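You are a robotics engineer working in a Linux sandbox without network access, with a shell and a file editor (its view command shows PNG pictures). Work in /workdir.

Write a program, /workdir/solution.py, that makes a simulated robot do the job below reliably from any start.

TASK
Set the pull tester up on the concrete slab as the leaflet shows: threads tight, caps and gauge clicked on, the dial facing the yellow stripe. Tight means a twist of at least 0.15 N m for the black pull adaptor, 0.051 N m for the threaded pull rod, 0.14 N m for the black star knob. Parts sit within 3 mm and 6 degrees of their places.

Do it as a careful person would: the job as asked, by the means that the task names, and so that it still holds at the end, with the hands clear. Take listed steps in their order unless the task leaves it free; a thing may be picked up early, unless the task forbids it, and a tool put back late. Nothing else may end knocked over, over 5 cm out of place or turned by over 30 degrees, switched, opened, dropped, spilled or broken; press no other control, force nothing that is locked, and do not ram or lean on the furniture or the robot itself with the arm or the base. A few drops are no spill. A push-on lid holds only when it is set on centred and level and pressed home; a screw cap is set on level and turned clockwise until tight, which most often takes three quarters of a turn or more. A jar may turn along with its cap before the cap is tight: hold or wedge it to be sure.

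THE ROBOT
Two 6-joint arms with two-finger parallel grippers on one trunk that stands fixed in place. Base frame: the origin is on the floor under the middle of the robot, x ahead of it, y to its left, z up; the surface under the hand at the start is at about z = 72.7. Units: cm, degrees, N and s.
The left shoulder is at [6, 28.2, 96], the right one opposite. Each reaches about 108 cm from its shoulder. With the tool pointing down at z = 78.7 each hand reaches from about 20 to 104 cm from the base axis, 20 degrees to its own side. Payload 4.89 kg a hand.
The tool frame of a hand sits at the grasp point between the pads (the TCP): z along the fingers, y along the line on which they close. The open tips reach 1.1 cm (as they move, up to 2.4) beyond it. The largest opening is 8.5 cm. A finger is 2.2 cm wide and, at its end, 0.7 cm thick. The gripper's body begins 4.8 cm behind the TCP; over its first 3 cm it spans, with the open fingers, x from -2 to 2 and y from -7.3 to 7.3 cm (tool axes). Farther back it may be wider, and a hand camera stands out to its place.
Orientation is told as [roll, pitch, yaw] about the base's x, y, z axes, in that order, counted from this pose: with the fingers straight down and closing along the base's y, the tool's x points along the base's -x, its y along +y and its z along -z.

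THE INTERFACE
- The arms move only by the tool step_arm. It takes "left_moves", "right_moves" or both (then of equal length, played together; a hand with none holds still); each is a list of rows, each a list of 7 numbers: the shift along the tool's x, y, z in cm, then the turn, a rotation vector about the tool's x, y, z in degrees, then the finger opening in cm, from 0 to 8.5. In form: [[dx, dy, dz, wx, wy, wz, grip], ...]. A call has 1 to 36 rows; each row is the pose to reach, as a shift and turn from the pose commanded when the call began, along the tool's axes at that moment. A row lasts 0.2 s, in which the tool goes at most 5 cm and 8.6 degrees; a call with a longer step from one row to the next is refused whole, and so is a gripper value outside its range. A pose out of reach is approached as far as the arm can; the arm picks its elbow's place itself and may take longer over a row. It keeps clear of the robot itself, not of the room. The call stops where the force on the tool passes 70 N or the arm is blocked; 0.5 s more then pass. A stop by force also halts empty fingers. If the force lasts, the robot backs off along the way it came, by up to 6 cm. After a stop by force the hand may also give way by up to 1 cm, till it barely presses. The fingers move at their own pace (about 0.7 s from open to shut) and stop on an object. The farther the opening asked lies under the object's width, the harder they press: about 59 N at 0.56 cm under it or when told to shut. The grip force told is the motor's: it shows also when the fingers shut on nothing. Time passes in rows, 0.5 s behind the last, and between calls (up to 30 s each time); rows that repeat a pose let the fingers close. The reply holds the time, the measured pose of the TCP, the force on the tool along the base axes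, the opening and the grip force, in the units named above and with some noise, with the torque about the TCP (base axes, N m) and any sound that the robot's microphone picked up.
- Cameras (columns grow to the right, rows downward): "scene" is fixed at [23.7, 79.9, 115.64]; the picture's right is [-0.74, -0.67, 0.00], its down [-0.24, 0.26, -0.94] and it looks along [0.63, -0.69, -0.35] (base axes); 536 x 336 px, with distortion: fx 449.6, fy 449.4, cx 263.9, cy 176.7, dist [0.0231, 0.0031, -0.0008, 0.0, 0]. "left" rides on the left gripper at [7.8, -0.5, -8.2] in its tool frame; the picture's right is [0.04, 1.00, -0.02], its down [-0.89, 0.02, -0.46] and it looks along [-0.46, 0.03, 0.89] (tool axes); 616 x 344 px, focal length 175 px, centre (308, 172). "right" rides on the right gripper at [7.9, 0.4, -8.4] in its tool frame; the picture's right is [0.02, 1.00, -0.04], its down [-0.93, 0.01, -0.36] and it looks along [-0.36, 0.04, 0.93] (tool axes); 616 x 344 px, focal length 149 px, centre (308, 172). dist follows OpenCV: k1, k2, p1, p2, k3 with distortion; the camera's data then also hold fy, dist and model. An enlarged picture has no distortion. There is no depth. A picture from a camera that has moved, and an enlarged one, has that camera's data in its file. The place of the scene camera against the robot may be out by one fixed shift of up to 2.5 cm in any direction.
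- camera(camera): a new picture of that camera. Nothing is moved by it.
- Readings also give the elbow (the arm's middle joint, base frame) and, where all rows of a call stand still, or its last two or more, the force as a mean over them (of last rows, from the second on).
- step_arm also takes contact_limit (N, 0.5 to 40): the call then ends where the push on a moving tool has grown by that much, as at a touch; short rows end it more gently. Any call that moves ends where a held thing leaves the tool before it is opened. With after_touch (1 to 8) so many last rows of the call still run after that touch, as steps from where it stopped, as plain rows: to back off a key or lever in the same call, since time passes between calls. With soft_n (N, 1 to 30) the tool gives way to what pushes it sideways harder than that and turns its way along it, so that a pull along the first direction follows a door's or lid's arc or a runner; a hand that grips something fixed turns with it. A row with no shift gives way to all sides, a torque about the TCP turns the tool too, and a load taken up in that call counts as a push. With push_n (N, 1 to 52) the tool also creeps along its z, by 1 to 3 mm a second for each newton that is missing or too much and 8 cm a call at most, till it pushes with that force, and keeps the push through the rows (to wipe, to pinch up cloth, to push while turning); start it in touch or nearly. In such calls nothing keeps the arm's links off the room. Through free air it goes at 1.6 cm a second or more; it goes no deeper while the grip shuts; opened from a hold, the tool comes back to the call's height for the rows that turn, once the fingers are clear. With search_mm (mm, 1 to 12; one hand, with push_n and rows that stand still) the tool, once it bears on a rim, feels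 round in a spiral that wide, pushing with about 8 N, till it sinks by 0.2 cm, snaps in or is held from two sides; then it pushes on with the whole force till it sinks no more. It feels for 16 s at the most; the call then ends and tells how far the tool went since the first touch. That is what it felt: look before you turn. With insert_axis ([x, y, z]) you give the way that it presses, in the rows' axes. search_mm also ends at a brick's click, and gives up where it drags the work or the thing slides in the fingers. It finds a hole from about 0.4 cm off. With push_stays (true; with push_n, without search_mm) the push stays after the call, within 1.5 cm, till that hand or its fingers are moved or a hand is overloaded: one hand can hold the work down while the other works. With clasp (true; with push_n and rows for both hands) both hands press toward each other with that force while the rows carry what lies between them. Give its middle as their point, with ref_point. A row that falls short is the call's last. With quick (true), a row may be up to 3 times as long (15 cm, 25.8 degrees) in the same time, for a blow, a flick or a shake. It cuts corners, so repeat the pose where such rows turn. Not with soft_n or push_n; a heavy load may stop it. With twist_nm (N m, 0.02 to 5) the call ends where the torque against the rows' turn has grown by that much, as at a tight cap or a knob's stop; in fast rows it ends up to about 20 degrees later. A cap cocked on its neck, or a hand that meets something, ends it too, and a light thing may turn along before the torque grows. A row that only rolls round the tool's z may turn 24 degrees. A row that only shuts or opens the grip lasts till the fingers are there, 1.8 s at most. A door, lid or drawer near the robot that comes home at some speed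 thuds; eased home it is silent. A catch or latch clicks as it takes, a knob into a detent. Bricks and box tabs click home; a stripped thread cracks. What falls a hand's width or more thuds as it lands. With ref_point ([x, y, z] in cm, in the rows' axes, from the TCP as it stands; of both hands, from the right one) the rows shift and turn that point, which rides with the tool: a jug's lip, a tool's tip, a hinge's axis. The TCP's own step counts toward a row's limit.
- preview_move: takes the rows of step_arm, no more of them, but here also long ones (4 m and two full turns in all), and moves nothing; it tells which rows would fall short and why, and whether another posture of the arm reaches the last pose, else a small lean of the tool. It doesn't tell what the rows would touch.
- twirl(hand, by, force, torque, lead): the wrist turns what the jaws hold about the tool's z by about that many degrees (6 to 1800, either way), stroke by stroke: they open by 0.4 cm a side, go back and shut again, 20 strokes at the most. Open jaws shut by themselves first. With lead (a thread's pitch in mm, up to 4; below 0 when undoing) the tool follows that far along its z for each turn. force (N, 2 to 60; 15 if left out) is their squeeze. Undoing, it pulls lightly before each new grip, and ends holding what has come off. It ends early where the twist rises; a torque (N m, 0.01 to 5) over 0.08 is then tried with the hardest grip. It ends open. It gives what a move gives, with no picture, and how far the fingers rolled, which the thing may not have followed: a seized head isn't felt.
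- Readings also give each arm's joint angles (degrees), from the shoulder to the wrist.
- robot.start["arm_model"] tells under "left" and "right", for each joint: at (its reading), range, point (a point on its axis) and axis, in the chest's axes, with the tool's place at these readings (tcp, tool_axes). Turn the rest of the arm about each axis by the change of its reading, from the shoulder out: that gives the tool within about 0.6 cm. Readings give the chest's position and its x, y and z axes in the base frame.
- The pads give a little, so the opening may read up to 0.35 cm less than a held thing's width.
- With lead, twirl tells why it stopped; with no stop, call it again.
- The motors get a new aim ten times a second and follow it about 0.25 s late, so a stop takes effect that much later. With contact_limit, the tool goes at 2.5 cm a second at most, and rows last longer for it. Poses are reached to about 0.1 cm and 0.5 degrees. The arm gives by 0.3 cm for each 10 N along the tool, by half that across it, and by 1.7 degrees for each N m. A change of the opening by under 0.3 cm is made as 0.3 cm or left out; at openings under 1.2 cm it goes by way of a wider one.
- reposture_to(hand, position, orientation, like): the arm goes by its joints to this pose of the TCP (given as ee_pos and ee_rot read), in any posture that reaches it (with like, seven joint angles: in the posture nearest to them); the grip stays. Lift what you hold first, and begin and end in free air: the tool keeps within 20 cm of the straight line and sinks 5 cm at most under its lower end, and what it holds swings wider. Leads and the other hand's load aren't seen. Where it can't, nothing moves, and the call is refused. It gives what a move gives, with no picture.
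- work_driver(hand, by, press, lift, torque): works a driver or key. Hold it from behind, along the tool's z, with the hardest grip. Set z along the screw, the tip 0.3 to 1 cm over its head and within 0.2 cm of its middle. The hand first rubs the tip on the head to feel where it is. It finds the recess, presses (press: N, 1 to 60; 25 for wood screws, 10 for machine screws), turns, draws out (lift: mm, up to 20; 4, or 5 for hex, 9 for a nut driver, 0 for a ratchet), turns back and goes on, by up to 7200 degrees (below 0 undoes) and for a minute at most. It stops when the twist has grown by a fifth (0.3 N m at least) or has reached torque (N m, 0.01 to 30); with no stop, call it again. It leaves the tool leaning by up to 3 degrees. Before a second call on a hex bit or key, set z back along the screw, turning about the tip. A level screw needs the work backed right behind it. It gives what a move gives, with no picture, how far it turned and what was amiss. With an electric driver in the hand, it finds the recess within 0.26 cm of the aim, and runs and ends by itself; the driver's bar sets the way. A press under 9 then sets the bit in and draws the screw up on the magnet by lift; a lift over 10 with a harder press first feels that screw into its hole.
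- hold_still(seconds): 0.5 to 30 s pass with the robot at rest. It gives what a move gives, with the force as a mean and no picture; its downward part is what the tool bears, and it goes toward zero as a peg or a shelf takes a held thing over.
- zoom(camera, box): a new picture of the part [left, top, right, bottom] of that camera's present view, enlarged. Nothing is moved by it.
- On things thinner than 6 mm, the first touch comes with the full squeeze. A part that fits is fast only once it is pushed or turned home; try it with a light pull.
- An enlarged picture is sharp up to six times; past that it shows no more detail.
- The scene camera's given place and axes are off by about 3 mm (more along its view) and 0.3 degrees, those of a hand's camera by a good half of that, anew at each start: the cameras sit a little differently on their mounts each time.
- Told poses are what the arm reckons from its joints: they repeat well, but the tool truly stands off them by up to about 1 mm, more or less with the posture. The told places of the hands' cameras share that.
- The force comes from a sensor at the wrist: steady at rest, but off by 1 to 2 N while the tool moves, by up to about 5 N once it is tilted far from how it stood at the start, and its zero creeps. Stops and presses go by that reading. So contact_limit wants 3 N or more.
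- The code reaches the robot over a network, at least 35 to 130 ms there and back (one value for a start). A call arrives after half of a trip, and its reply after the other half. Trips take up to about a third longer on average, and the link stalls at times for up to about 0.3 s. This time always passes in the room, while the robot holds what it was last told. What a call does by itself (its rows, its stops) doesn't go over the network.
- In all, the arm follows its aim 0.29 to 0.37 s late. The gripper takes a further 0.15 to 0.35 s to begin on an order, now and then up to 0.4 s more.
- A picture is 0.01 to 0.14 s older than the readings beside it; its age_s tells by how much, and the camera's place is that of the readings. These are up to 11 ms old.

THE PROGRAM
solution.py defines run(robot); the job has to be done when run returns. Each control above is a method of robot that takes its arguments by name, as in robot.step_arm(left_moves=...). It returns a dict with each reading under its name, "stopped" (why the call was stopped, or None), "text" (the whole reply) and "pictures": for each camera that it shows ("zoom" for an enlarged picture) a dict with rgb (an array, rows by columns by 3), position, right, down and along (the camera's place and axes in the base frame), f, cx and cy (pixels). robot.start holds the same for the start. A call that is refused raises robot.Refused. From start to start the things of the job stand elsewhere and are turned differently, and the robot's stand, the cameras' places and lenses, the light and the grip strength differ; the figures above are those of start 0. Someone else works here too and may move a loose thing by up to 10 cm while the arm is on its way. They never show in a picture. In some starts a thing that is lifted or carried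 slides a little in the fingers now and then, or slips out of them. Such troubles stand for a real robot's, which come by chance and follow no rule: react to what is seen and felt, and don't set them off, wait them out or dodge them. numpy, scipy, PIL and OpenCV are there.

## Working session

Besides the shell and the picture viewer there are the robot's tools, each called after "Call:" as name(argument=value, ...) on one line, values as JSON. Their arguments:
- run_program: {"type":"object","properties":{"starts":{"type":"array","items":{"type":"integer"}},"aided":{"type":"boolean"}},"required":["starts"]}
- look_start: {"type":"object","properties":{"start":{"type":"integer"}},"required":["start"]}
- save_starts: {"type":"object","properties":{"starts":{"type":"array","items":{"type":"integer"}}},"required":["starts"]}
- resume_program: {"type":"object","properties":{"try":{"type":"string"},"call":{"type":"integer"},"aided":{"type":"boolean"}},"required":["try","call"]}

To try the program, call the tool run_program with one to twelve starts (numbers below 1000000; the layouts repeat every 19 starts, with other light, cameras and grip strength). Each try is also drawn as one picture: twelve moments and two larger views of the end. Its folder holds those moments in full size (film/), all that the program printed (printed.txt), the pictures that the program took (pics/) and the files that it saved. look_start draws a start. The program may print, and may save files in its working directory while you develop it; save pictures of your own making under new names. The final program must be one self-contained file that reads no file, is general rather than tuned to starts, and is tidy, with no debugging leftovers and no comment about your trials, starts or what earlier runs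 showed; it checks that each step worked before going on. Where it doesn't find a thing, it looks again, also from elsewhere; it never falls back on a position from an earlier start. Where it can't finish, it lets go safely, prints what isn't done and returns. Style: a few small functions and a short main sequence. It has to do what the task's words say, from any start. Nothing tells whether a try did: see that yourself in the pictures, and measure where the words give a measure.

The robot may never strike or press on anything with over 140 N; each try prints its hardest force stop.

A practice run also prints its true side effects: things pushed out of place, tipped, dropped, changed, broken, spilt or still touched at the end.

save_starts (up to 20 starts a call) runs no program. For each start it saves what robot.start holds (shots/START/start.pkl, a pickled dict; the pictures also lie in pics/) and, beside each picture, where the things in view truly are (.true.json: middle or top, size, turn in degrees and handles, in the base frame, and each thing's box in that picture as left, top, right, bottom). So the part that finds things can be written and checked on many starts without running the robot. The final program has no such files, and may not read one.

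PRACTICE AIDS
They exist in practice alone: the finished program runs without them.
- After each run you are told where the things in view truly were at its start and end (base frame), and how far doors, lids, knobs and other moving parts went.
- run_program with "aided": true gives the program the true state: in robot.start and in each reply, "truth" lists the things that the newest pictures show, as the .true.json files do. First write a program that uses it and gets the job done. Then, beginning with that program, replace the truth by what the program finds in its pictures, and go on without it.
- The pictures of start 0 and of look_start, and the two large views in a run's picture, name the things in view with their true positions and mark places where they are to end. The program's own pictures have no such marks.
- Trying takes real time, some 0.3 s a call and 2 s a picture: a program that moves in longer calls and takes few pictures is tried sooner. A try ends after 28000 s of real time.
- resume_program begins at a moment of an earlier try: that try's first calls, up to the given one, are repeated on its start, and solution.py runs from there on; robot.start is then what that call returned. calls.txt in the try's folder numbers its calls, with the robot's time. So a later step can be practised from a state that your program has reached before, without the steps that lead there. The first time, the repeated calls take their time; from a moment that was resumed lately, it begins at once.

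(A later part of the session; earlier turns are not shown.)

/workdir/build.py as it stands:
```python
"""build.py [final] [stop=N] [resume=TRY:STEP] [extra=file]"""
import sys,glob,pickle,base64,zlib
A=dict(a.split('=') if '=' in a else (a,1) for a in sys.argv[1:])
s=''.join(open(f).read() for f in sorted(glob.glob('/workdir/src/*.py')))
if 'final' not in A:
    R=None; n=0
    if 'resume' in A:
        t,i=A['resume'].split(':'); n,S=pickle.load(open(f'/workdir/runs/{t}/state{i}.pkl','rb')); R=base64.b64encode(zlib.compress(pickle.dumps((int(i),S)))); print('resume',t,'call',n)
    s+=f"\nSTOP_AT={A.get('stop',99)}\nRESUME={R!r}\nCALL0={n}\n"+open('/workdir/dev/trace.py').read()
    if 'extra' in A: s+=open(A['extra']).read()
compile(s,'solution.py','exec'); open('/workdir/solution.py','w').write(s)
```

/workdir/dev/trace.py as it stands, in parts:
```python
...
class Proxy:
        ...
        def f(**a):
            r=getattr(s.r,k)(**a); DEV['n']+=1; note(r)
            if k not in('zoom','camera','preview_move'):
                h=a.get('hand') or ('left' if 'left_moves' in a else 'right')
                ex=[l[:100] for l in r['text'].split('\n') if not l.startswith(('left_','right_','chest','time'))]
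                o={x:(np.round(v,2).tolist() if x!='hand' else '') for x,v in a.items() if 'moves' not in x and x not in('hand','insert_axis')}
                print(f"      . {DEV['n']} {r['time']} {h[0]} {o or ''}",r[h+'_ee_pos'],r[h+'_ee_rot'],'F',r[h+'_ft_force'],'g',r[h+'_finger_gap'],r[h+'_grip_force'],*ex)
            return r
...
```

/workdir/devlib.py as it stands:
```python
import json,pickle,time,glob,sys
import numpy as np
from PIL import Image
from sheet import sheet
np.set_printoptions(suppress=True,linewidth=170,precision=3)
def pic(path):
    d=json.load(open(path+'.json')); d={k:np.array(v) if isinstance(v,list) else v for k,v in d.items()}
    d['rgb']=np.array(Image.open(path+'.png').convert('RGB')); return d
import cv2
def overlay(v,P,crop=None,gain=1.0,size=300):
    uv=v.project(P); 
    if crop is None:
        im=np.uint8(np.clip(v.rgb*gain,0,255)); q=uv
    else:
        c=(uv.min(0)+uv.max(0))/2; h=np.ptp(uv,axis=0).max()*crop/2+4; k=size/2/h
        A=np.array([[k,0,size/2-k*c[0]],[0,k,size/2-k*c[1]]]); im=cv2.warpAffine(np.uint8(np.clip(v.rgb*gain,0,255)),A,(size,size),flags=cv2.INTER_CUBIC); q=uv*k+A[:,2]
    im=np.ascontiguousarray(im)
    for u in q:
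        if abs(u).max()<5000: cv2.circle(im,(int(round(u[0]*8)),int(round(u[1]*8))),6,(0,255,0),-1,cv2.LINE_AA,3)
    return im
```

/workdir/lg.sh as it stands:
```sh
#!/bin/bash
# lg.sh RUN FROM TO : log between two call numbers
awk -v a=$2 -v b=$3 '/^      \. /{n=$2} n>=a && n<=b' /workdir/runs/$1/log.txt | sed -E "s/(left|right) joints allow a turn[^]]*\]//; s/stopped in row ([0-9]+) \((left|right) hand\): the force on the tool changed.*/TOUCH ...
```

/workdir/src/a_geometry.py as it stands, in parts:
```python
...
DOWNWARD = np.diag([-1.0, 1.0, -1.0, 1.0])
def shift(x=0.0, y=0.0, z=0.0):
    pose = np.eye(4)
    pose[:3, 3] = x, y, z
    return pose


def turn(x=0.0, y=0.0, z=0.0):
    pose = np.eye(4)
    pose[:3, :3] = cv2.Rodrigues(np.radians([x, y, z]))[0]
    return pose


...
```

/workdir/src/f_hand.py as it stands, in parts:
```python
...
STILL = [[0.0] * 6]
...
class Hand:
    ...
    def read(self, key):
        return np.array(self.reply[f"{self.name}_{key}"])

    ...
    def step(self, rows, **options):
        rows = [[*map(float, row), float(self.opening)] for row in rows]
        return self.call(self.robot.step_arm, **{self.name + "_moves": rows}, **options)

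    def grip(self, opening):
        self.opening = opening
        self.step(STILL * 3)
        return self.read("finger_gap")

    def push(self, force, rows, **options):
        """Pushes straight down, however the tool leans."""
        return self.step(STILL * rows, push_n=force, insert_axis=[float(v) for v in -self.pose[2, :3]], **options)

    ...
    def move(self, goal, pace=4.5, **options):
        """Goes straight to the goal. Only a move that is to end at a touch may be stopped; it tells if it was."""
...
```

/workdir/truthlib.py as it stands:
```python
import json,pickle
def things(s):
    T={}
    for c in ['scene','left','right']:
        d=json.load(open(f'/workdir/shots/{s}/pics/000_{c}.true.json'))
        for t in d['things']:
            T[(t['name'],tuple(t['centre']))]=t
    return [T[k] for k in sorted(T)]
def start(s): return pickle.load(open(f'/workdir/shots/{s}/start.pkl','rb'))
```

```bash
cd /workdir && ./lg.sh 013_start1 131 141 330; ./lg.sh 013_start1 152 158 330; ./lg.sh 013_start1 182 186 330;  ./lg.sh 013_start5 152 161 330; grep -i "twirl" runs/013_start1/calls.txt | cut -c1-400; cat runs/013_start1/printed.txt | tail
```

```text
131 290.6 r  [57.73,-8.35,106.98] [0.4,-0.1,13.4] F [0.0,0.1,-0.5] g 3.46 0.0 
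132 292.5 r  [57.71,-8.45,85.18] [-0.1,0.2,13.4] F [0.2,-0.4,0.0] g 3.46 0.0 
133 294.3 r {'contact_limit': 6} [57.76,-8.31,83.55] [-0.1,0.2,13.4] F [0.2,0.0,-0.3] g 3.46 0.0 
134 347.1 r {'by': 720,'torque': 0.25,'lead': 1.76} [57.68,-8.29,83.23] [-0.2,0.1,13.4] F [0.1,-0.7,0.0] g 2.8 0.0 fingers rolled: 720.0 strokes: 6
135 400.1 r {'by': 720,'torque': 0.25,'lead': 1.76} [57.63,-8.3,82.84] [-0.1,0.2,13.4] F [-0.3,-0.5,0.6] g 2.8 0.3 fingers rolled: 720.0 strokes: 6
136 415.1 r {'by': 720,'torque': 0.25,'lead': 1.76} [57.6,-8.27,82.82] [-0.2,0.2,-60.9] F [0.2,-0.7,-0.7] g 2.8 0.2 fingers rolled: 68.0 strokes: 3 stopped: the twist at the wrist rose to the torque asked for
137 416.8 r  [57.6,-8.27,82.82] [-0.2,0.2,-60.9] F [0.1,-1.0,-0.7] g 4.41 0.0 
138 418.0 r  [57.62,-8.28,85.34] [-0.2,0.2,-60.9] F [0.0,-0.8,-0.7] g 4.41 0.1 
  confirm !! it doesn't sit in its place [139] fits [0.45 0.49 0.62]
The adaptor: it doesn't sit in its place.
140 419.8 r  [57.62,-8.28,85.34] [-0.2,0.2,-60.9] F [-0.2,-1.0,-0.8] g 5.98 0.1 
141 421.7 r  [57.61,-8.28,107.03] [-0.1,0.2,-60.9] F [0.4,0.0,-0.8] g 8.47 0.1 
152 440.6 r  [57.77,-8.35,107.02] [0.3,-0.2,2.7] F [-0.1,-0.2,-0.4] g 3.39 0.1 
153 442.5 r  [57.79,-8.37,85.22] [0.2,0.1,2.7] F [0.2,-0.7,0.0] g 3.39 0.0 
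154 444.3 r {'contact_limit': 6} [57.72,-8.29,83.49] [-0.2,-0.1,2.7] F [0.2,-0.9,0.9] g 3.39 0.1 
155 456.9 r {'by': 720,'torque': 0.25,'lead': 1.76} [57.7,-8.26,83.5] [-0.3,-0.1,-6.9] F [-0.2,-0.8,0.1] g 2.8 0.0 fingers rolled: 1.0 strokes: 2 stopped: the twist at the wrist rose to the torque asked for
156 458.5 r  [57.7,-8.26,83.5] [-0.3,-0.1,-6.9] F [-0.2,-0.9,0.1] g 4.41 0.1 
157 459.8 r  [57.73,-8.26,86.02] [-0.3,-0.1,-6.9] F [0.0,-0.8,-0.6] g 4.41 0.1 
  confirm [158 t=460 cpu=0.1] adaptor q 0.72 off [-0.06  0.03 -0.28] yaw 53.2 tilt 0.0 err [ 0.26  0.05 -0.23] true tilt 0 ['','']
== 2 pull rod call 158 t=459.8
  plan_seating [158 t=460 cpu=0.0] pull rod right grasp [ 0.   -0.   10.85] pick [ 62.54 -37.79  85.08] yaw -2.2 tilt 0.0 put [57.66 -8.39 91.27] yaw 13.6 tilt 0.0
182 522.6 r  [57.74,-8.36,92.57] [0.2,-1.9,14.0] F [0.3,-0.3,-0.9] g 1.08 93.6 
183 523.8 r {'contact_limit': 3.5} [57.81,-8.31,92.25] [0.2,-1.8,14.0] F [0.0,-0.2,0.8] g 1.08 93.6  TOUCH
184 541.1 r {'push_n': 8,'search_mm': 4} [57.21,-7.93,92.08] [0.0,-1.6,14.0] F [-3.1,-3.5,8.0] g 1.12 93.0  the right tool went since the first touch: [-0.59,0.38,-0.17]
  lower [184 t=541 cpu=0.0] False off [-0.55  0.41  1.1 ]
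185 542.5 r  [57.32,-7.82,93.2] [0.1,-1.5,14.0] F [0.4,-0.4,-1.1] g 1.12 93.8 
The pull rod: it doesn't go onto its seat.
186 544.1 r  [57.32,-7.82,93.2] [0.1,-1.5,14.0] F [0.3,-0.4,-0.1] g 2.76 0.0 
152 318.0 l  [70.8,9.78,88.46] [-0.2,49.9,20.1] F [-2.2,-3.1,1.1] g 3.39 0.1 
153 321.7 l  [69.18,9.15,88.5] [0.1,0.3,-37.1] F [0.6,0.0,-0.1] g 3.39 0.1 
154 322.9 l  [69.19,9.14,85.43] [0.0,-0.2,-37.1] F [-0.1,0.8,0.7] g 3.39 0.1 
155 324.9 l {'contact_limit': 6} [69.19,9.2,83.77] [0.1,0.1,-37.4] F [0.4,0.3,0.3] g 3.39 0.0 
156 377.1 l {'by': 720,'torque': 0.25,'lead': 1.71} [69.18,9.21,83.54] [0.8,-0.2,-37.9] F [0.1,-0.7,-0.7] g 2.69 0.1 fingers rolled: 720.0 strokes: 6
157 430.2 l {'by': 720,'torque': 0.25,'lead': 1.71} [69.14,9.27,83.22] [1.0,-0.1,-38.1] F [0.1,0.6,0.5] g 2.77 0.0 fingers rolled: 720.0 strokes: 6
158 456.6 l {'by': 720,'torque': 0.25,'lead': 1.71} [69.19,9.21,83.13] [1.0,-0.1,-50.4] F [0.2,0.9,0.6] g 2.69 0.1 fingers rolled: 171.0 strokes: 4 stopped: the twist at the wrist rose to the torque asked for
159 458.3 l  [69.19,9.21,83.13] [1.0,-0.1,-50.4] F [0.4,0.8,0.5] g 4.29 0.0 
160 459.6 l  [69.2,9.23,85.67] [1.0,-0.1,-50.4] F [0.6,0.5,-0.6] g 4.29 0.0 
  confirm [161 t=460 cpu=0.1] adaptor q 0.73 off [-0.07 -0.02 -0.05] yaw 1.9 tilt 0.0 err [-0.    0.05  0.01] true tilt 0 ['','']
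== 2 pull rod call 161 t=459.6
  plan_seating [161 t=460 cpu=0.1] pull rod right grasp [ 0.    0.   10.63] pick [ 77.53 -16.99  85.33] yaw 7.3 tilt 0.0 put [69.19  9.18 91.35] yaw 23.4 tilt 0.0
134 347.1 s twirl
135 400.1 s twirl
136 415.1 s twirl
155 456.9 s twirl
```

```bash
cd /workdir && ls runs/010_start2 runs/011_start2; grep -n -i -A3 "twirl\|rolled" runs/010_start2/*.txt | cut -c1-420 | head -40
```

```text
runs/010_start2:
calls.txt
film
film.png
log.txt
pics
printed.txt
solution.py

runs/011_start2:
calls.txt
film
film.png
log.txt
pics
printed.txt
solution.py
runs/010_start2/calls.txt:27:27 105.7 s twirl
runs/010_start2/calls.txt:28:28 160.2 s twirl
runs/010_start2/calls.txt:29:29 189.0 s twirl
runs/010_start2/calls.txt-30-30 189.0 s zoom
--
runs/010_start2/log.txt:15:twirl l t 105.7 [67.32 10.75 84.31] [ 0.2 -0.2 -5.1] F [ 0.4  0.  -0.1] T [0.   0.06 0.01] gap 3.56 0.1 None ['fingers rolled: 720.0', 'strokes: 6']
runs/010_start2/log.txt-16-   truth [([67.4, 10.8, 81.7], 176.0, 0, [80.0, 83.4])]
runs/010_start2/log.txt:17:twirl l t 160.2 [67.32 10.75 83.86] [ 0.1 -0.1 -4.2] F [0.2 0.4 0.4] T [-0.05  0.03  0.01] gap 3.56 0.0 None ['fingers rolled: 720.0', 'strokes: 6']
runs/010_start2/log.txt-18-   truth [([67.4, 10.8, 81.3], 176.0, 0, [79.6, 83.0])]
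runs/010_start2/log.txt:19:twirl l t 189.0 [67.32 10.78 83.77] [  0.3  -0.4 -54.8] F [-0.1 -0.2  0.3] T [ 0.03 -0.02  0.  ] gap 3.56 0.0 the twist at the wrist rose to the torque asked for ['fingers rolled: 268.0', 'strokes: 4', 'stopped: the twist at the wrist rose to the torque asked for']
runs/010_start2/log.txt-20-   truth [([67.4, 10.8, 81.2], -85.0, 0, [79.5, 82.9])]
runs/010_start2/log.txt:21:dict_keys(['stopped', 'text', 'time', 'left_ee_pos', 'left_ee_rot', 'left_ft_force', 'left_mean force', 'left_wrist_torque', 'left_finger_gap', 'left_grip_force', 'left_joint angles', 'left_elbow', 'right_ee_pos', 'right_ee_rot', 'right_ft_force', 'right_mean force', 'right_wrist_torque', 'right_finger_gap', 'right_grip_force', 'right_joint angles', 'right_elbow', 'chest position', 'chest a
```

```bash
cd /workdir && cat > dev/x1.py <<'EOF'

def run(robot):
    so=sys.stdout; sys.stdout=open('log.txt','w')
    try:
        pics={n:robot.camera(camera=n)['pictures'][n] for n in('left','right')}
        class R: pass
        r=Proxy(robot); r.start=dict(robot.hold_still(seconds=0.5),pictures=pics)
        name=min(('left','right'),key=lambda n:r.start[n+'_ee_pos'][2])
        h=Hand(r,name); h.robot=robot
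        s=0.954 if name=='right' else 0.928
        def say(t): print(t,h.reply['time'],h.read('ee_pos'),h.read('ee_rot'),'F',h.read('ft_force'),'T',h.read('wrist_torque'),'g',h.read('finger_gap'),h.read('grip_force'),h.reply['stopped'],h.sounds)
        def truth():
            t=robot.camera(camera='scene')['truth']
            print('   ',[(x['name'].split()[-1],x['centre'],x['yaw']) for x in t if x['name'].split()[-1] in('slab','adaptor')])
        truth(); w=1.9*s
        def roll(by,rate,lead=0,**o):
            n=int(np.ceil(abs(by)/rate))
            return h.step([[0,0,lead*a/360,0,0,a] for a in np.linspace(0,by,n+1)[1:]],**o)
        h.grip(w+0.9); roll(-60,20)
        for k in range(14):
            h.grip(w-0.15); say('grip')
            st=roll(180,5,0.185*s,twist_nm=0.1); say('roll')
            if k%3==0: truth()
            if st: break
            h.grip(w+0.9); roll(-180,20)
        truth()
        h.step(STILL*5); say('still')
        h.grip(w+0.9); say('open'); truth()
        roll(-60,20)
        h.grip(0); say('hard')
        for k in range(16):
            roll(1,1); say('creep')
            if abs(h.read('wrist_torque')[2])>1.0: break
        truth()
        h.grip(w+0.9); say('open'); truth()
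    except Exception as e: traceback.print_exc(file=sys.stdout)
    finally: sys.stdout.close(); sys.stdout=so
EOF
python3 build.py extra=dev/x1.py
```

```text
(no output)
```

Call:
resume_program(try="013_start5", call=155, aided=true)

```text
start 5: the program ran to its end; ended at 474 s after 68 calls; force stops 0; side effects: the hand isn't clear of pt adaptor; picture: runs/014_start5/film.png
truly, at the start (base frame, cm): tester foot plate middle [53.5, 34.6, 73.7], turned -116.0 degrees; red tester bridge middle [64.4, 36.7, 74.1], turned -90.0 degrees; blue load cell middle [76.9, 24.9, 74.4], turned -55.0 degrees; tester leg middle [77.2, -11.9, 79.0], turned 77.0 degrees; bearing washer middle [70.2, -18.9, 75.0], turned -76.0 degrees; tester leg middle [77.9, -22.1, 79.0], turned -3.0 degrees; bearing washer middle [70.6, -24.8, 75.0], turned 116.0 degrees; brass ball cage middle [69.8, -12.8, 75.0], turned 76.0 degrees; black pull adaptor middle [88.0, -32.1, 74.6], turned -24.0 degrees; threaded pull rod middle [77.6, -17.0, 80.3], turned -54.0 degrees; black star knob middle [61.1, -37.8, 74.6], turned -80.0 degrees; load gauge middle [71.8, -36.7, 74.2], turned 50.0 degrees; black leg cap middle [82.9, -12.1, 73.9], turned 141.0 degrees; black leg cap middle [55.9, 6.8, 73.9], turned -155.0 degrees; tester parts board middle [69.9, -20.7, 74.4], turned -86.0 degrees; concrete test slab middle [69.2, 9.1, 76.7], turned -112.0 degrees
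truly, at the end (base frame, cm): tester foot plate middle [69.2, 9.1, 79.3], turned -121.0 degrees; red tester bridge middle [64.4, 36.7, 74.1], turned -90.0 degrees; blue load cell middle [76.9, 24.9, 74.4], turned -55.0 degrees; tester leg middle [77.2, -11.9, 79.0], turned 77.0 degrees; bearing washer middle [70.2, -18.9, 75.0], turned -76.0 degrees; tester leg middle [77.9, -22.1, 79.0], turned -3.0 degrees; bearing washer middle [70.6, -24.8, 75.0], turned 116.0 degrees; brass ball cage middle [69.8, -12.8, 75.0], turned 76.0 degrees; black pull adaptor middle [69.2, 9.2, 80.2], turned 176.0 degrees; threaded pull rod middle [77.6, -17.0, 80.3], turned -54.0 degrees; black star knob middle [61.1, -37.8, 74.6], turned -80.0 degrees; load gauge middle [79.2, -2.7, 74.2], turned 135.0 degrees; black leg cap middle [55.9, 6.8, 73.9], turned -155.0 degrees; concrete test slab middle [69.2, 9.2, 76.7], turned -122.0 degrees; tester parts board middle [69.9, -20.7, 74.4], turned -86.0 degrees; pull tester leaflet middle [97.0, 28.2, 87.4], turned -88.0 degrees
```

```bash
cd /workdir && cut -c1-200 runs/014_start5/log.txt; cat runs/014_start5/printed.txt
```

```text
    [('adaptor', [69.2, 9.1, 80.9], -7.0), ('slab', [69.2, 9.1, 76.7], -114.0)]
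grip 330.9 [69.21  9.18 83.81] [ 0.2  0.  22.5] F [0.7 0.1 0.2] T [0.02 0.11 0.02] g 1.76 17.1 None 
roll 338.8 [69.26  9.2  83.73] [   0.2    0.  -157.6] F [-0.3  0.6  0.7] T [-0.08 -0.05  0.01] g 1.76 16.8 None 
    [('adaptor', [69.2, 9.1, 80.9], 173.0), ('slab', [69.2, 9.1, 76.7], -114.0)]
grip 344.9 [69.24  9.2  83.72] [ 0.   0.  22.7] F [ 0.  -0.6  0.6] T [ 0.09  0.01 -0.01] g 1.76 16.4 None 
roll 352.8 [69.21  9.2  83.61] [   0.     0.  -157.4] F [0.  0.5 1.1] T [-0.06  0.01  0.  ] g 1.76 16.6 None 
grip 358.7 [69.21  9.2  83.62] [ 0.2  0.  22.6] F [ 0.1  0.7 -0.1] T [-0.07  0.04  0.  ] g 1.76 16.6 None 
roll 366.6 [69.22  9.21 83.55] [   0.1    0.  -157.4] F [0.3 0.2 3. ] T [-0.02  0.05  0.  ] g 1.76 16.8 None 
grip 372.6 [69.18  9.19 83.51] [ 0.   0.  22.6] F [0.2 0.6 0.5] T [-0.07  0.02  0.  ] g 1.76 16.4 None 
roll 380.5 [69.25  9.2  83.43] [   0.     0.  -157.5] F [0.2 0.2 0.2] T [-0.04  0.02  0.  ] g 1.76 17.0 None 
    [('adaptor', [69.2, 9.2, 80.6], -8.0), ('slab', [69.2, 9.2, 76.7], -114.0)]
grip 386.7 [69.25  9.19 83.44] [ 0.1 -0.1 22.7] F [ 0.  -0.1 -0.3] T [0.02 0.01 0.  ] g 1.76 17.4 None 
roll 394.6 [69.2   9.19 83.38] [   0.     0.  -157.4] F [0.  0.9 0.4] T [-0.08  0.01  0.  ] g 1.76 16.3 None 
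grip 400.6 [69.2   9.18 83.34] [ 0.2 -0.1 22.7] F [0.9 1.3 0.6] T [-0.17  0.13 -0.01] g 1.76 16.9 None 
roll 408.5 [69.23  9.21 83.25] [   0.     0.1 -157.5] F [-0.3  0.4  0.2] T [-0.07 -0.05  0.01] g 1.76 16.6 None 
grip 414.6 [69.22  9.2  83.25] [ 0.3  0.1 22.8] F [-0.1  0.2  0.5] T [-0.01 -0.02 -0.01] g 1.76 16.4 None 
roll 422.6 [69.19  9.21 83.18] [   0.     0.1 -157.5] F [0.1 0.3 0.1] T [-0.03  0.03  0.01] g 1.76 16.8 None 
    [('adaptor', [69.2, 9.2, 80.4], 172.0), ('slab', [69.2, 9.2, 76.7], -114.0)]
grip 428.8 [69.18  9.2  83.19] [ 0.2  0.1 22.5] F [ 0.7  1.2 -0.6] T [-0.16  0.1  -0.01] g 1.76 16.4 None 
roll 436.7 [69.23  9.2  83.08] [   0.     0.1 -157.5] F [ 0.4  0.2 -0.6] T [0.01 0.08 0.01] g 1.76 16.8 None 
grip 442.9 [69.21  9.19 83.01] [ 0.2  0.1 22.6] F [ 0.7 -0.2  0.1] T [0.02 0.11 0.  ] g 1.76 16.7 None 
roll 450.6 [69.21  9.22 82.93] [   0.2    0.1 -141. ] F [0.3 0.8 0.4] T [-0.09  0.05 -0.11] g 1.76 16.8 stopped in row 34 (left hand): the torque grew by the amount asked; the commanded pose is now th
    [('adaptor', [69.2, 9.2, 80.2], -171.0), ('slab', [69.2, 9.2, 76.7], -114.0)]
still 452.4 [69.2   9.22 82.93] [   0.2    0.1 -140.9] F [0.3 1.2 0.1] T [-0.13  0.05 -0.07] g 1.76 16.9 None 
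open 454.2 [69.2   9.22 82.92] [   0.2    0.1 -140.9] F [ 0.1  1.  -0.1] T [-0.13  0.02 -0.01] g 2.61 0.2 None 
    [('adaptor', [69.2, 9.2, 80.2], -171.0), ('slab', [69.2, 9.2, 76.7], -114.0)]
hard 457.5 [69.2   9.22 82.93] [  0.2   0.1 -80.8] F [-0.9  0.7 -0.4] T [-0.13 -0.07  0.01] g 1.76 59.1 None 
creep 458.4 [69.2   9.22 82.93] [  0.2   0.1 -81.7] F [-0.4  0.8  0.3] T [-0.11 -0.04  0.09] g 1.76 59.8 None 
creep 459.3 [69.2   9.22 82.93] [  0.2   0.1 -82.7] F [-0.1  1.   0.7] T [-0.15  0.    0.09] g 1.76 59.7 None 
creep 460.2 [69.2   9.22 82.93] [  0.2   0.1 -83.6] F [0.2 0.6 0.2] T [-0.1   0.02  0.08] g 1.76 59.5 None 
creep 461.1 [69.2   9.22 82.93] [  0.2   0.1 -84.8] F [0.4 0.7 0.4] T [-0.09  0.06  0.08] g 1.76 59.6 None 
creep 462.1 [69.2   9.22 82.93] [  0.2   0.1 -85.7] F [0.3 0.9 0.1] T [-0.12  0.07  0.09] g 1.76 59.4 None 
creep 463.0 [69.2   9.22 82.93] [  0.2   0.1 -86.1] F [-0.1  0.4  0.5] T [-0.06  0.    0.3 ] g 1.76 59.5 None 
creep 463.9 [69.2   9.22 82.93] [  0.2   0.1 -86.9] F [0.  0.2 0.2] T [-0.04  0.03  0.46] g 1.76 59.4 None 
creep 464.8 [69.2   9.22 82.93] [  0.2   0.1 -87.9] F [-0.1  0.4  0.7] T [-0.06  0.02  0.61] g 1.79 59.6 None 
creep 465.7 [69.2   9.23 82.93] [  0.1   0.1 -89. ] F [0.2 0.2 0.8] T [-0.03  0.08  0.45] g 1.79 59.9 None 
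creep 466.6 [69.2   9.23 82.93] [  0.1   0.1 -90.1] F [ 0.8 -0.4 -0.3] T [0.03 0.13 0.56] g 1.79 59.4 None 
creep 467.6 [69.2   9.23 82.93] [  0.1   0.1 -91. ] F [-0.3 -0.7 -0.1] T [0.08 0.   0.62] g 1.79 59.4 None 
creep 468.5 [69.2   9.24 82.93] [  0.1   0.1 -92. ] F [ 0.5 -0.2 -0.3] T [0.03 0.1  0.48] g 1.79 60.0 None 
creep 469.4 [69.21  9.24 82.93] [  0.    0.1 -92.9] F [ 0.4 -0.4 -0.2] T [0.06 0.09 0.57] g 1.79 59.8 None 
creep 470.3 [69.2   9.24 82.93] [  0.    0.1 -94.1] F [ 0.7  0.1 -0.3] T [0.   0.15 0.57] g 1.79 59.4 None 
creep 471.2 [69.21  9.25 82.93] [  0.    0.1 -94.9] F [ 0.6  0.3 -0.1] T [-0.05  0.11  0.58] g 1.79 59.6 None 
creep 472.1 [69.2   9.25 82.93] [  0.    0.  -96.1] F [ 0.5  0.5 -0.2] T [-0.06  0.12  0.51] g 1.79 60.2 None 
    [('adaptor', [69.2, 9.2, 80.2], 176.0), ('slab', [69.2, 9.2, 76.7], -122.0)]
open 473.7 [69.2   9.25 82.93] [  0.    0.  -97.1] F [ 0.4  0.2 -0.4] T [-0.03  0.06 -0.01] g 2.69 0.0 None 
    [('adaptor', [69.2, 9.2, 80.2], 176.0), ('slab', [69.2, 9.2, 76.7], -122.0)]
```

```bash
cd /workdir
python3 - <<'EOF'
from truthlib import *
import numpy as np
np.set_printoptions(suppress=True,linewidth=200,precision=0)
for s in range(19):
    T=things(s)+things(s+19); S=start(s); S2=start(s+19)
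    sl=[t for t in T if 'slab' in t['name']][0]; c=np.array(sl['centre'])
    P=np.array([t['centre'] for t in T if not any(k in t['name'] for k in('slab','leaflet','board'))])
    L=[t for t in T if 'leaflet' in t['name']]
    print(s,'slab',c[:2],sl['yaw'],'L',np.array(S['left_ee_pos']),np.array(S2['left_ee_pos']),'R',np.array(S['right_ee_pos']),'parts rel x',(P-c)[:,0].min().round(),(P-c)[:,0].max().round(),'y',(P-c)[:,1].min().round(),(P-c)[:,1].max().round(),'leaf',(np.array(L[0]['centre'])-c)[:2] if L else None)
EOF
grep -n "stopped" runs/013_start11/log.txt | cut -c1-300 | head -3
```

```text
0 slab [85.  8.] -84.0 L [ 72.  29. 100.] [ 57.  26. 100.] R [ 68. -33. 103.] parts rel x -20.0 20.0 y -42.0 34.0 leaf None
1 slab [58. -8.] -61.0 L [ 56.   2. 107.] [ 62.   6. 101.] R [ 51. -39. 108.] parts rel x -19.0 22.0 y -38.0 34.0 leaf [20. 22.]
2 slab [67. 11.] -65.0 L [ 51.  22. 109.] [ 52.  21. 106.] R [ 66. -36. 102.] parts rel x -20.0 18.0 y -51.0 35.0 leaf None
3 slab [59.  8.] -55.0 L [ 61.  19. 100.] [ 65.  23. 101.] R [ 47. -30. 101.] parts rel x -19.0 20.0 y -37.0 33.0 leaf None
4 slab [65.  6.] -80.0 L [ 55.  10. 110.] [ 56.  20. 103.] R [ 66. -35. 100.] parts rel x -17.0 32.0 y -38.0 26.0 leaf None
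5 slab [69.  9.] -112.0 L [ 54.  15. 110.] [ 61.  22. 104.] R [ 67. -38.  99.] parts rel x -16.0 19.0 y -47.0 28.0 leaf None
6 slab [66.  4.] -84.0 L [ 55.  12. 101.] [ 54.  15. 107.] R [ 61. -25. 104.] parts rel x -19.0 11.0 y -47.0 29.0 leaf None
7 slab [63.  7.] -75.0 L [ 54.  15. 108.] [ 52.  22. 106.] R [ 65. -32. 105.] parts rel x -21.0 7.0 y -46.0 30.0 leaf None
8 slab [72.  0.] -126.0 L [ 60.   5. 101.] [ 56.   5. 104.] R [ 69. -42. 106.] parts rel x -12.0 23.0 y -46.0 28.0 leaf None
9 slab [84.  6.] -76.0 L [ 59.  15. 107.] [ 53.  19. 105.] R [ 56. -34. 102.] parts rel x -16.0 14.0 y -52.0 28.0 leaf None
10 slab [74. 15.] -73.0 L [ 51.  22. 110.] [ 53.  19. 106.] R [ 60. -25. 108.] parts rel x -18.0 25.0 y -51.0 38.0 leaf None
11 slab [44. 10.] -99.0 L [ 53.  17. 109.] [ 63.  17. 103.] R [ 58. -30. 108.] parts rel x -16.0 28.0 y -46.0 39.0 leaf [28. 23.]
12 slab [46.  1.] -93.0 L [ 56.   7. 109.] [ 59.  11. 104.] R [ 59. -45. 107.] parts rel x -23.0 14.0 y -49.0 29.0 leaf [33.  8.]
13 slab [76.  7.] -92.0 L [ 63.  27. 106.] [ 62.  23. 107.] R [ 60. -24. 100.] parts rel x -17.0 25.0 y -48.0 40.0 leaf None
14 slab [62. -9.] -92.0 L [ 56.  -0. 104.] [ 56.   4. 102.] R [ 59. -47. 110.] parts rel x -22.0 17.0 y -50.0 44.0 leaf None
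15 slab [75. -4.] -93.0 L [ 54.  14. 109.] [ 56.   5. 109.] R [ 47. -38. 104.] parts rel x -18.0 15.0 y -49.0 31.0 leaf None
16 slab [66. 10.] -65.0 L [ 55.  10. 104.] [ 65.  20. 107.] R [ 53. -28. 108.] parts rel x -21.0 19.0 y -46.0 35.0 leaf None
17 slab [62. 11.] -132.0 L [61. 26. 98.] [ 55.  25. 108.] R [ 67. -36. 104.] parts rel x -26.0 1.0 y -52.0 27.0 leaf [26. 12.]
18 slab [60.  5.] -49.0 L [ 55.   9. 107.] [ 54.  13. 103.] R [ 52. -38. 104.] parts rel x -28.0 7.0 y -35.0 28.0 leaf None
8:      . 11 12.7 l  [87.95, 33.09, 107.34] [0.1, -2.9, 0.7] F [-3.5, 0.0, -0.3] g 8.5 0.1 left joints allow a turn about the tool's z of: [170.0, -170.0] stops so far: 1, the hardest at 137 N stopped in row 5 (left hand): the force on the tool passed its limit at 137 N (the readings are from
23:    raise Trouble(f"the {self.name} arm was stopped on its way")
24:<run_path>.Trouble: the left arm was stopped on its way
```

View /workdir/runs/013_start11/film.png

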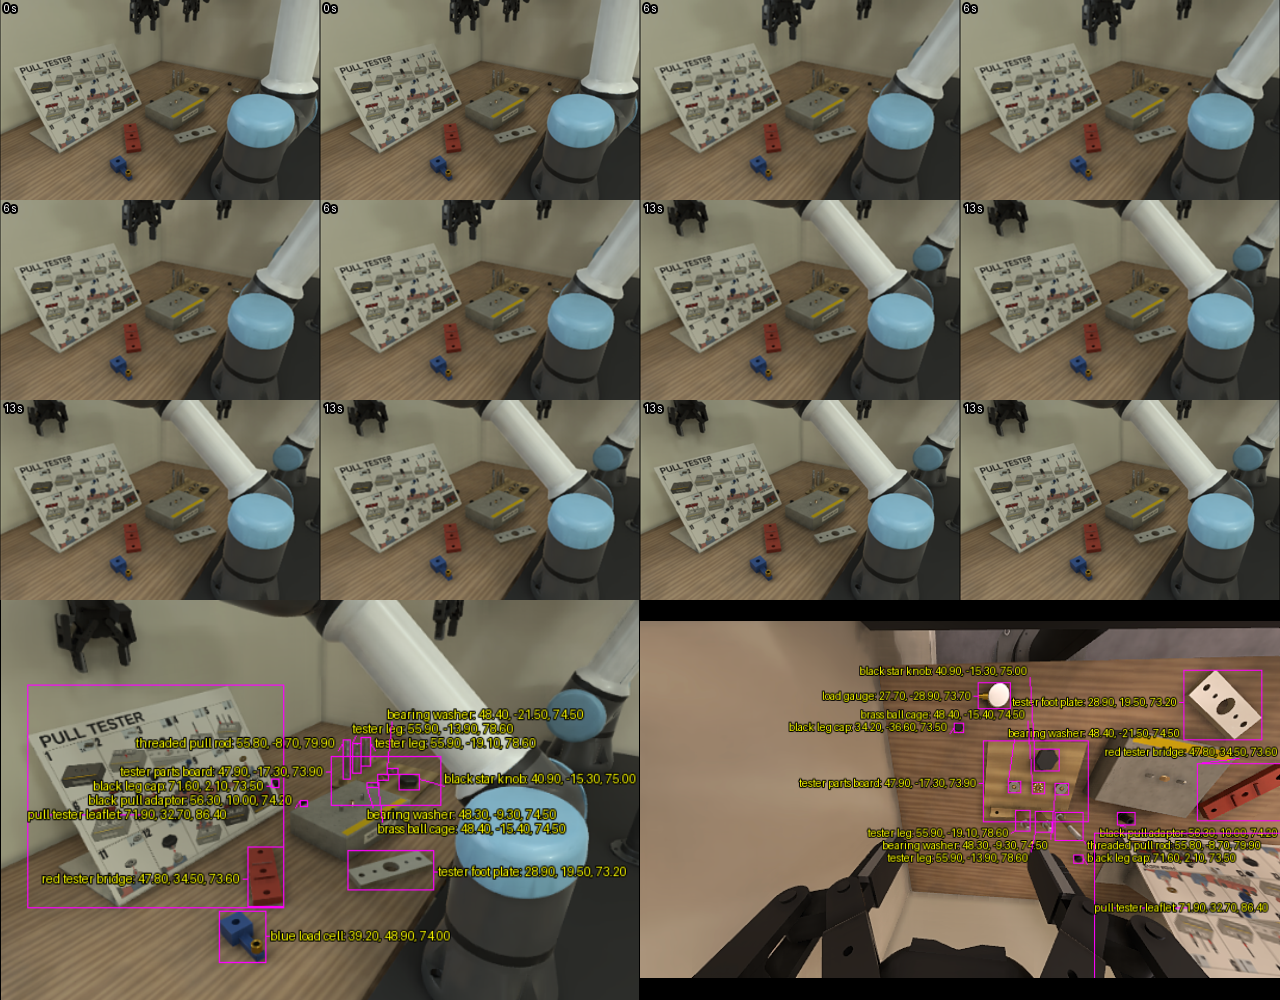

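```bash
cd /workdir && ./lg.sh 013_start1 106 108 170; ./lg.sh 013_start1 172 179 170;  ./lg.sh 013_start5 121 123 170; ./lg.sh 013_start5 176 183 170; grep -n -i "rod" -A12 runs/010_start2/log.txt | cut -c1-200 | head -30
```

```text
106 204.8 r  [57.78,-8.39,84.68] [-0.1,1.2,13.9] F [-0.2,-0.6,-0.4] g 1.78 94.0 
107 206.8 r {'contact_limit': 3.5} [57.73,-8.4,83.65] [-0.1,1.0,13.9] F [-0.1,-0.1,-0.1] g 1.78 94.0  TOUCH
108 224.3 r {'push_n': 8,'search_mm': 4} [57.82,-8.41,83.45] [0.2,1.1,13.5] F [-2.7,0.7,8.3] g 1.78 93.6  the right tool went since the first touch: [0.05,-0.01,0.0]
  lower [108 t=224 cpu=0.0] False off [ 0.08 -0.07  0.56]
172 479.5 r  [57.78,-8.25,92.72] [-0.3,-0.2,13.3] F [0.8,-0.4,-2.0] g 1.12 93.6 
173 481.1 r {'contact_limit': 3.5} [57.74,-8.24,92.1] [-0.2,-0.3,13.3] F [-0.6,0.1,-0.1] g 1.08 94.0  TOUCH
174 498.3 r {'push_n': 8,'search_mm': 4} [57.81,-8.3,92.11] [0.1,-0.1,13.4] F [0.6,0.7,5.6] g 1.08 93.4  the right tool went since the first touch: [0.05,-0.03,0.0]
  lower [174 t=498 cpu=0.0] False off [0.01 0.01 0.94]
175 499.8 r  [57.75,-8.31,93.39] [-0.2,0.4,13.4] F [-0.3,-0.5,-2.3] g 1.08 93.4 
  slide_in_hand [176 t=500 cpu=0.2] pull rod q [0.58 0.61 0.56]  [0. 0. 0.] [0. 0. 0.] err [0.08 0.06 0.16] true tilt 1
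177 501.0 r  [57.78,-8.41,92.74] [-0.1,-0.2,13.9] F [0.0,-0.7,-0.7] g 1.08 93.7 
178 502.6 r {'contact_limit': 3.5} [57.86,-8.28,92.12] [0.0,-0.6,13.9] F [2.7,1.1,-1.0] g 1.08 94.0  TOUCH
179 519.9 r {'push_n': 8,'search_mm': 4} [57.91,-8.28,92.11] [0.0,-0.6,13.3] F [1.7,0.1,5.7] g 1.08 93.8  the right tool went since the first touch: [0.04,-0.01,0.0]
  lower [179 t=520 cpu=0.0] False off [0.11 0.03 0.94]
121 221.9 r  [69.17,9.17,84.29] [0.2,1.5,23.5] F [-0.2,-0.3,-0.1] g 1.76 59.9 
122 223.9 r {'contact_limit': 3.5} [69.1,9.08,83.39] [-0.2,0.8,23.5] F [-0.2,-0.3,0.2] g 1.76 59.9  TOUCH
123 241.2 r {'push_n': 8,'search_mm': 4} [69.13,9.03,83.38] [-0.3,0.8,22.6] F [0.0,-5.2,7.9] g 1.76 59.9  the right tool went since the first touch: [0.03,-0.05,-0.01]
  lower [123 t=241 cpu=0.0] False off [-0.02 -0.07  0.74]
176 484.5 r  [69.19,9.16,92.77] [-0.1,0.0,23.2] F [-0.1,-0.3,-0.8] g 1.09 60.4 
177 486.0 r {'contact_limit': 3.5} [69.15,9.18,92.23] [-0.1,-0.1,23.2] F [-0.1,0.4,0.3] g 1.09 59.6  TOUCH
178 503.3 r {'push_n': 8,'search_mm': 4} [69.17,9.26,92.22] [0.1,-0.1,22.7] F [-5.1,1.0,7.6] g 1.09 60.5  the right tool went since the first touch: [0.02,0.05,0.0]
  lower [178 t=503 cpu=0.0] False off [-0.03  0.14  0.94]
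179 504.9 r  [69.24,9.14,93.41] [0.1,-0.1,23.2] F [0.1,-0.6,-1.3] g 1.09 60.2 
  slide_in_hand [180 t=505 cpu=0.2] pull rod q [0.67 0.69 0.64]  [0. 0. 0.] [0. 0. 0.] err [-0.1  -0.06  0.03] true tilt 0
181 506.2 r  [69.22,9.12,92.78] [0.1,-0.1,23.2] F [0.3,-0.4,-0.5] g 1.09 59.4 
182 507.7 r {'contact_limit': 3.5} [69.2,9.17,92.23] [0.0,-0.1,23.3] F [-0.2,0.0,0.2] g 1.09 60.0  TOUCH
183 525.0 r {'push_n': 8,'search_mm': 4} [69.24,9.14,92.23] [0.0,-0.4,22.8] F [-0.3,0.2,7.1] g 1.09 59.5  the right tool went since the first touch: [0.04,-0.02,0.0]
  lower [183 t=525 cpu=0.0] False off [0.04 0.02 0.95]
```

```bash
cd /workdir && ls runs/013_start1/pics | head -20; cat runs/013_start1/pics/$(ls runs/013_start1/pics | grep zoom.json | head -1) | cut -c1-600; cat t11.py | head -40; cat data9.py
```

```text
000_left.json
000_left.png
000_right.json
000_right.png
000_scene.json
000_scene.png
007_zoom.json
007_zoom.png
009_zoom.json
009_zoom.png
011_zoom.json
011_zoom.png
014_zoom.json
014_zoom.png
016_zoom.json
016_zoom.png
018_zoom.json
018_zoom.png
021_zoom.json
021_zoom.png
{"position": [30.28, 32.71, 115.62], "right": [-0.0067, 0.9998, -0.0205], "down": [0.896, 0.0152, 0.4438], "along": [0.444, -0.0154, -0.8959], "f": 291.8, "cx": 308.0, "cy": 296.6, "age_s": 0.04}
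from devlib import *
a,b=[pickle.load(open(f'r{k}.pkl','rb')) for k in (0,1)]
for n in a:
    R=a[n]+b[n]; good=[r for r in R if r[1]==(n,True)]; best={}
    for r in good:
        key=(r[0],round(r[4][0]/2),round(r[4][1]/2))
        if key not in best or best[key][2]<r[2]: best[key]=r
    good=list(best.values()); C=np.array([r[3] for r in good])
    print(n,len(good),'q',np.round(sorted(r[2] for r in good)[:4],2),round(max(r[2] for r in good),2),'col',C.min(0).round(2),C.max(0).round(2))
    bad=sorted([r for r in R if r[1]!=(n,True)],key=lambda r:-r[2]); seen={}
    for r in bad: seen.setdefault(r[1][0],r)
    print('     ',[(r[0],r[1][0],round(r[2],2),*r[3].round(1).tolist()) for r in list(seen.values())[:4]])
from devlib import *
import os
STARTS=[0,1,2,3,4,5,6,7,8,9,11,12]
def load(s):
    D=pickle.load(open(f'/workdir/runs/009_start{s}/data.pkl','rb'))
    T={}
    for t in D['truth']: T.setdefault(t['name'].split()[-1],[]).append(t)
    for t in D['more']: T.setdefault(t['name'].split()[-1],[t])
    D['T']=T; sl=T['slab'][0]; D['s']=sl['size'][0]/24; D['z']=sl['foot_top_z'][0]
    D['c']=np.r_[sl['centre'][:2],D['z']+6*D['s']]
    return D
```

```bash
cd /workdir && cat > dev/xh.py <<'EOF'

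def experiment(f):
    def run(robot):
        so=sys.stdout; sys.stdout=open('log.txt','w')
        try:
            pics={n:robot.camera(camera=n)['pictures'][n] for n in('left','right')}
            r=Proxy(robot); r.start=dict(robot.hold_still(seconds=0.5),pictures=pics)
            h=Hand(r,min(('left','right'),key=lambda n:r.start[n+'_ee_pos'][2])); h.robot=robot
            def say(t): print(t,h.reply['time'],h.read('ee_pos'),h.read('ee_rot'),'F',h.read('ft_force'),'T',h.read('wrist_torque')[2],'g',h.read('finger_gap'),h.read('grip_force'),(h.reply['stopped'] or '')[:60],h.sounds,[l[-22:] for l in h.reply['text'].splitlines() if 'went' in l] or '')
            def truth(*names):
                t=robot.camera(camera=h.name)['truth']
                print('   ',[(x['name'].split()[-1],x['centre'],x['yaw'],x['tilt']) for x in t if x['name'].split()[-1] in names])
            def roll(by,rate,lead=0,**o):
                n=int(np.ceil(abs(by)/rate))
                return h.step([[0,0,lead*a/360,0,0,a] for a in np.linspace(0,by,n+1)[1:]],**o)
            f(h,say,truth,roll)
        except Exception as e: traceback.print_exc(file=sys.stdout)
        finally: sys.stdout.close(); sys.stdout=so
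    return run
EOF
cat dev/xh.py - > dev/x2.py <<'EOF'
@experiment
def run(h,say,truth,roll):
    h.opening=0; s=.928; top=shift(69.17,9.17,92.8)@turn(z=23)@DOWNWARD
    truth('rod','adaptor','slab')
    for dx,dy in((0,0),(.15,0),(.25,0),(.35,0),(.5,0),(-.15,0),(-.25,0),(-.35,0),(0,.2),(0,.3),(0,-.2),(0,-.3)):
        P=shift(dx,dy)@top; h.move(P); h.move(shift(z=-1.2)@P,pace=.15,contact_limit=3.5); say(f'{dx},{dy}'); h.move(P)
    print(h.reply['text'][-300:])
    P=shift(.33,0)@top; h.move(P); h.move(shift(z=-1.2)@P,pace=.15,contact_limit=3.5); print(h.reply['stopped']); truth('rod','slab')
    h.push(8,3,search_mm=4); say('search'); truth('rod','slab')
    w=1.17*s
    for k in range(16):
        h.grip(w-0.15); 
        if k<2: say('grip')
        st=roll(120 if k==0 else 180,5,0.185*s,twist_nm=0.035); say('roll')
        if k%3==0: truth('rod')
        if st: break
        h.grip(w+0.9); roll(-180,20)
    h.grip(0); say('hard'); truth('rod','slab')
    for k in range(16):
        roll(1,1); say('creep')
        if abs(h.read('wrist_torque')[2])>0.2: break
    h.grip(w+0.9); say('open'); truth('rod','slab')
EOF
python3 build.py extra=dev/x2.py
```

```text
(no output)
```

Call:
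resume_program(try="013_start5", call=176, aided=true)

```text
start 5: the program ran to its end; ended at 607 s after 76 calls; force stops 0; side effects: the hand isn't clear of pt rod; picture: runs/015_start5/film.png
truly, at the start (base frame, cm): tester foot plate middle [53.5, 34.6, 73.7], turned -116.0 degrees; red tester bridge middle [64.4, 36.7, 74.1], turned -90.0 degrees; blue load cell middle [76.9, 24.9, 74.4], turned -55.0 degrees; tester leg middle [77.2, -11.9, 79.0], turned 77.0 degrees; bearing washer middle [70.2, -18.9, 75.0], turned -76.0 degrees; tester leg middle [77.9, -22.1, 79.0], turned -3.0 degrees; bearing washer middle [70.6, -24.8, 75.0], turned 116.0 degrees; brass ball cage middle [69.8, -12.8, 75.0], turned 76.0 degrees; black pull adaptor middle [88.0, -32.1, 74.6], turned -24.0 degrees; threaded pull rod middle [77.6, -17.0, 80.3], turned -54.0 degrees; black star knob middle [61.1, -37.8, 74.6], turned -80.0 degrees; load gauge middle [71.8, -36.7, 74.2], turned 50.0 degrees; black leg cap middle [82.9, -12.1, 73.9], turned 141.0 degrees; black leg cap middle [55.9, 6.8, 73.9], turned -155.0 degrees; tester parts board middle [69.9, -20.7, 74.4], turned -86.0 degrees; concrete test slab middle [69.2, 9.1, 76.7], turned -112.0 degrees
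truly, at the end (base frame, cm): tester foot plate middle [69.6, 9.2, 79.3], turned -140.0 degrees; red tester bridge middle [64.4, 36.7, 74.1], turned -90.0 degrees; blue load cell middle [77.1, 25.0, 74.4], turned -53.0 degrees; tester leg middle [77.2, -11.9, 79.0], turned 77.0 degrees; bearing washer middle [70.2, -18.9, 75.0], turned -76.0 degrees; tester leg middle [77.9, -22.1, 79.0], turned -3.0 degrees; bearing washer middle [70.6, -24.8, 75.0], turned 116.0 degrees; brass ball cage middle [69.8, -12.8, 75.0], turned 76.0 degrees; black pull adaptor middle [69.6, 9.2, 80.2], turned 161.0 degrees; threaded pull rod middle [69.6, 9.2, 87.0], turned -26.0 degrees; black star knob middle [61.1, -37.8, 74.6], turned -80.0 degrees; load gauge middle [79.2, -2.7, 74.2], turned 135.0 degrees; black leg cap middle [82.9, -12.1, 73.9], turned 141.0 degrees; black leg cap middle [54.5, 8.5, 73.9], turned -134.0 degrees; concrete test slab middle [69.6, 9.2, 76.7], turned -140.0 degrees; pull tester leaflet middle [97.0, 28.2, 87.4], turned -88.0 degrees
```

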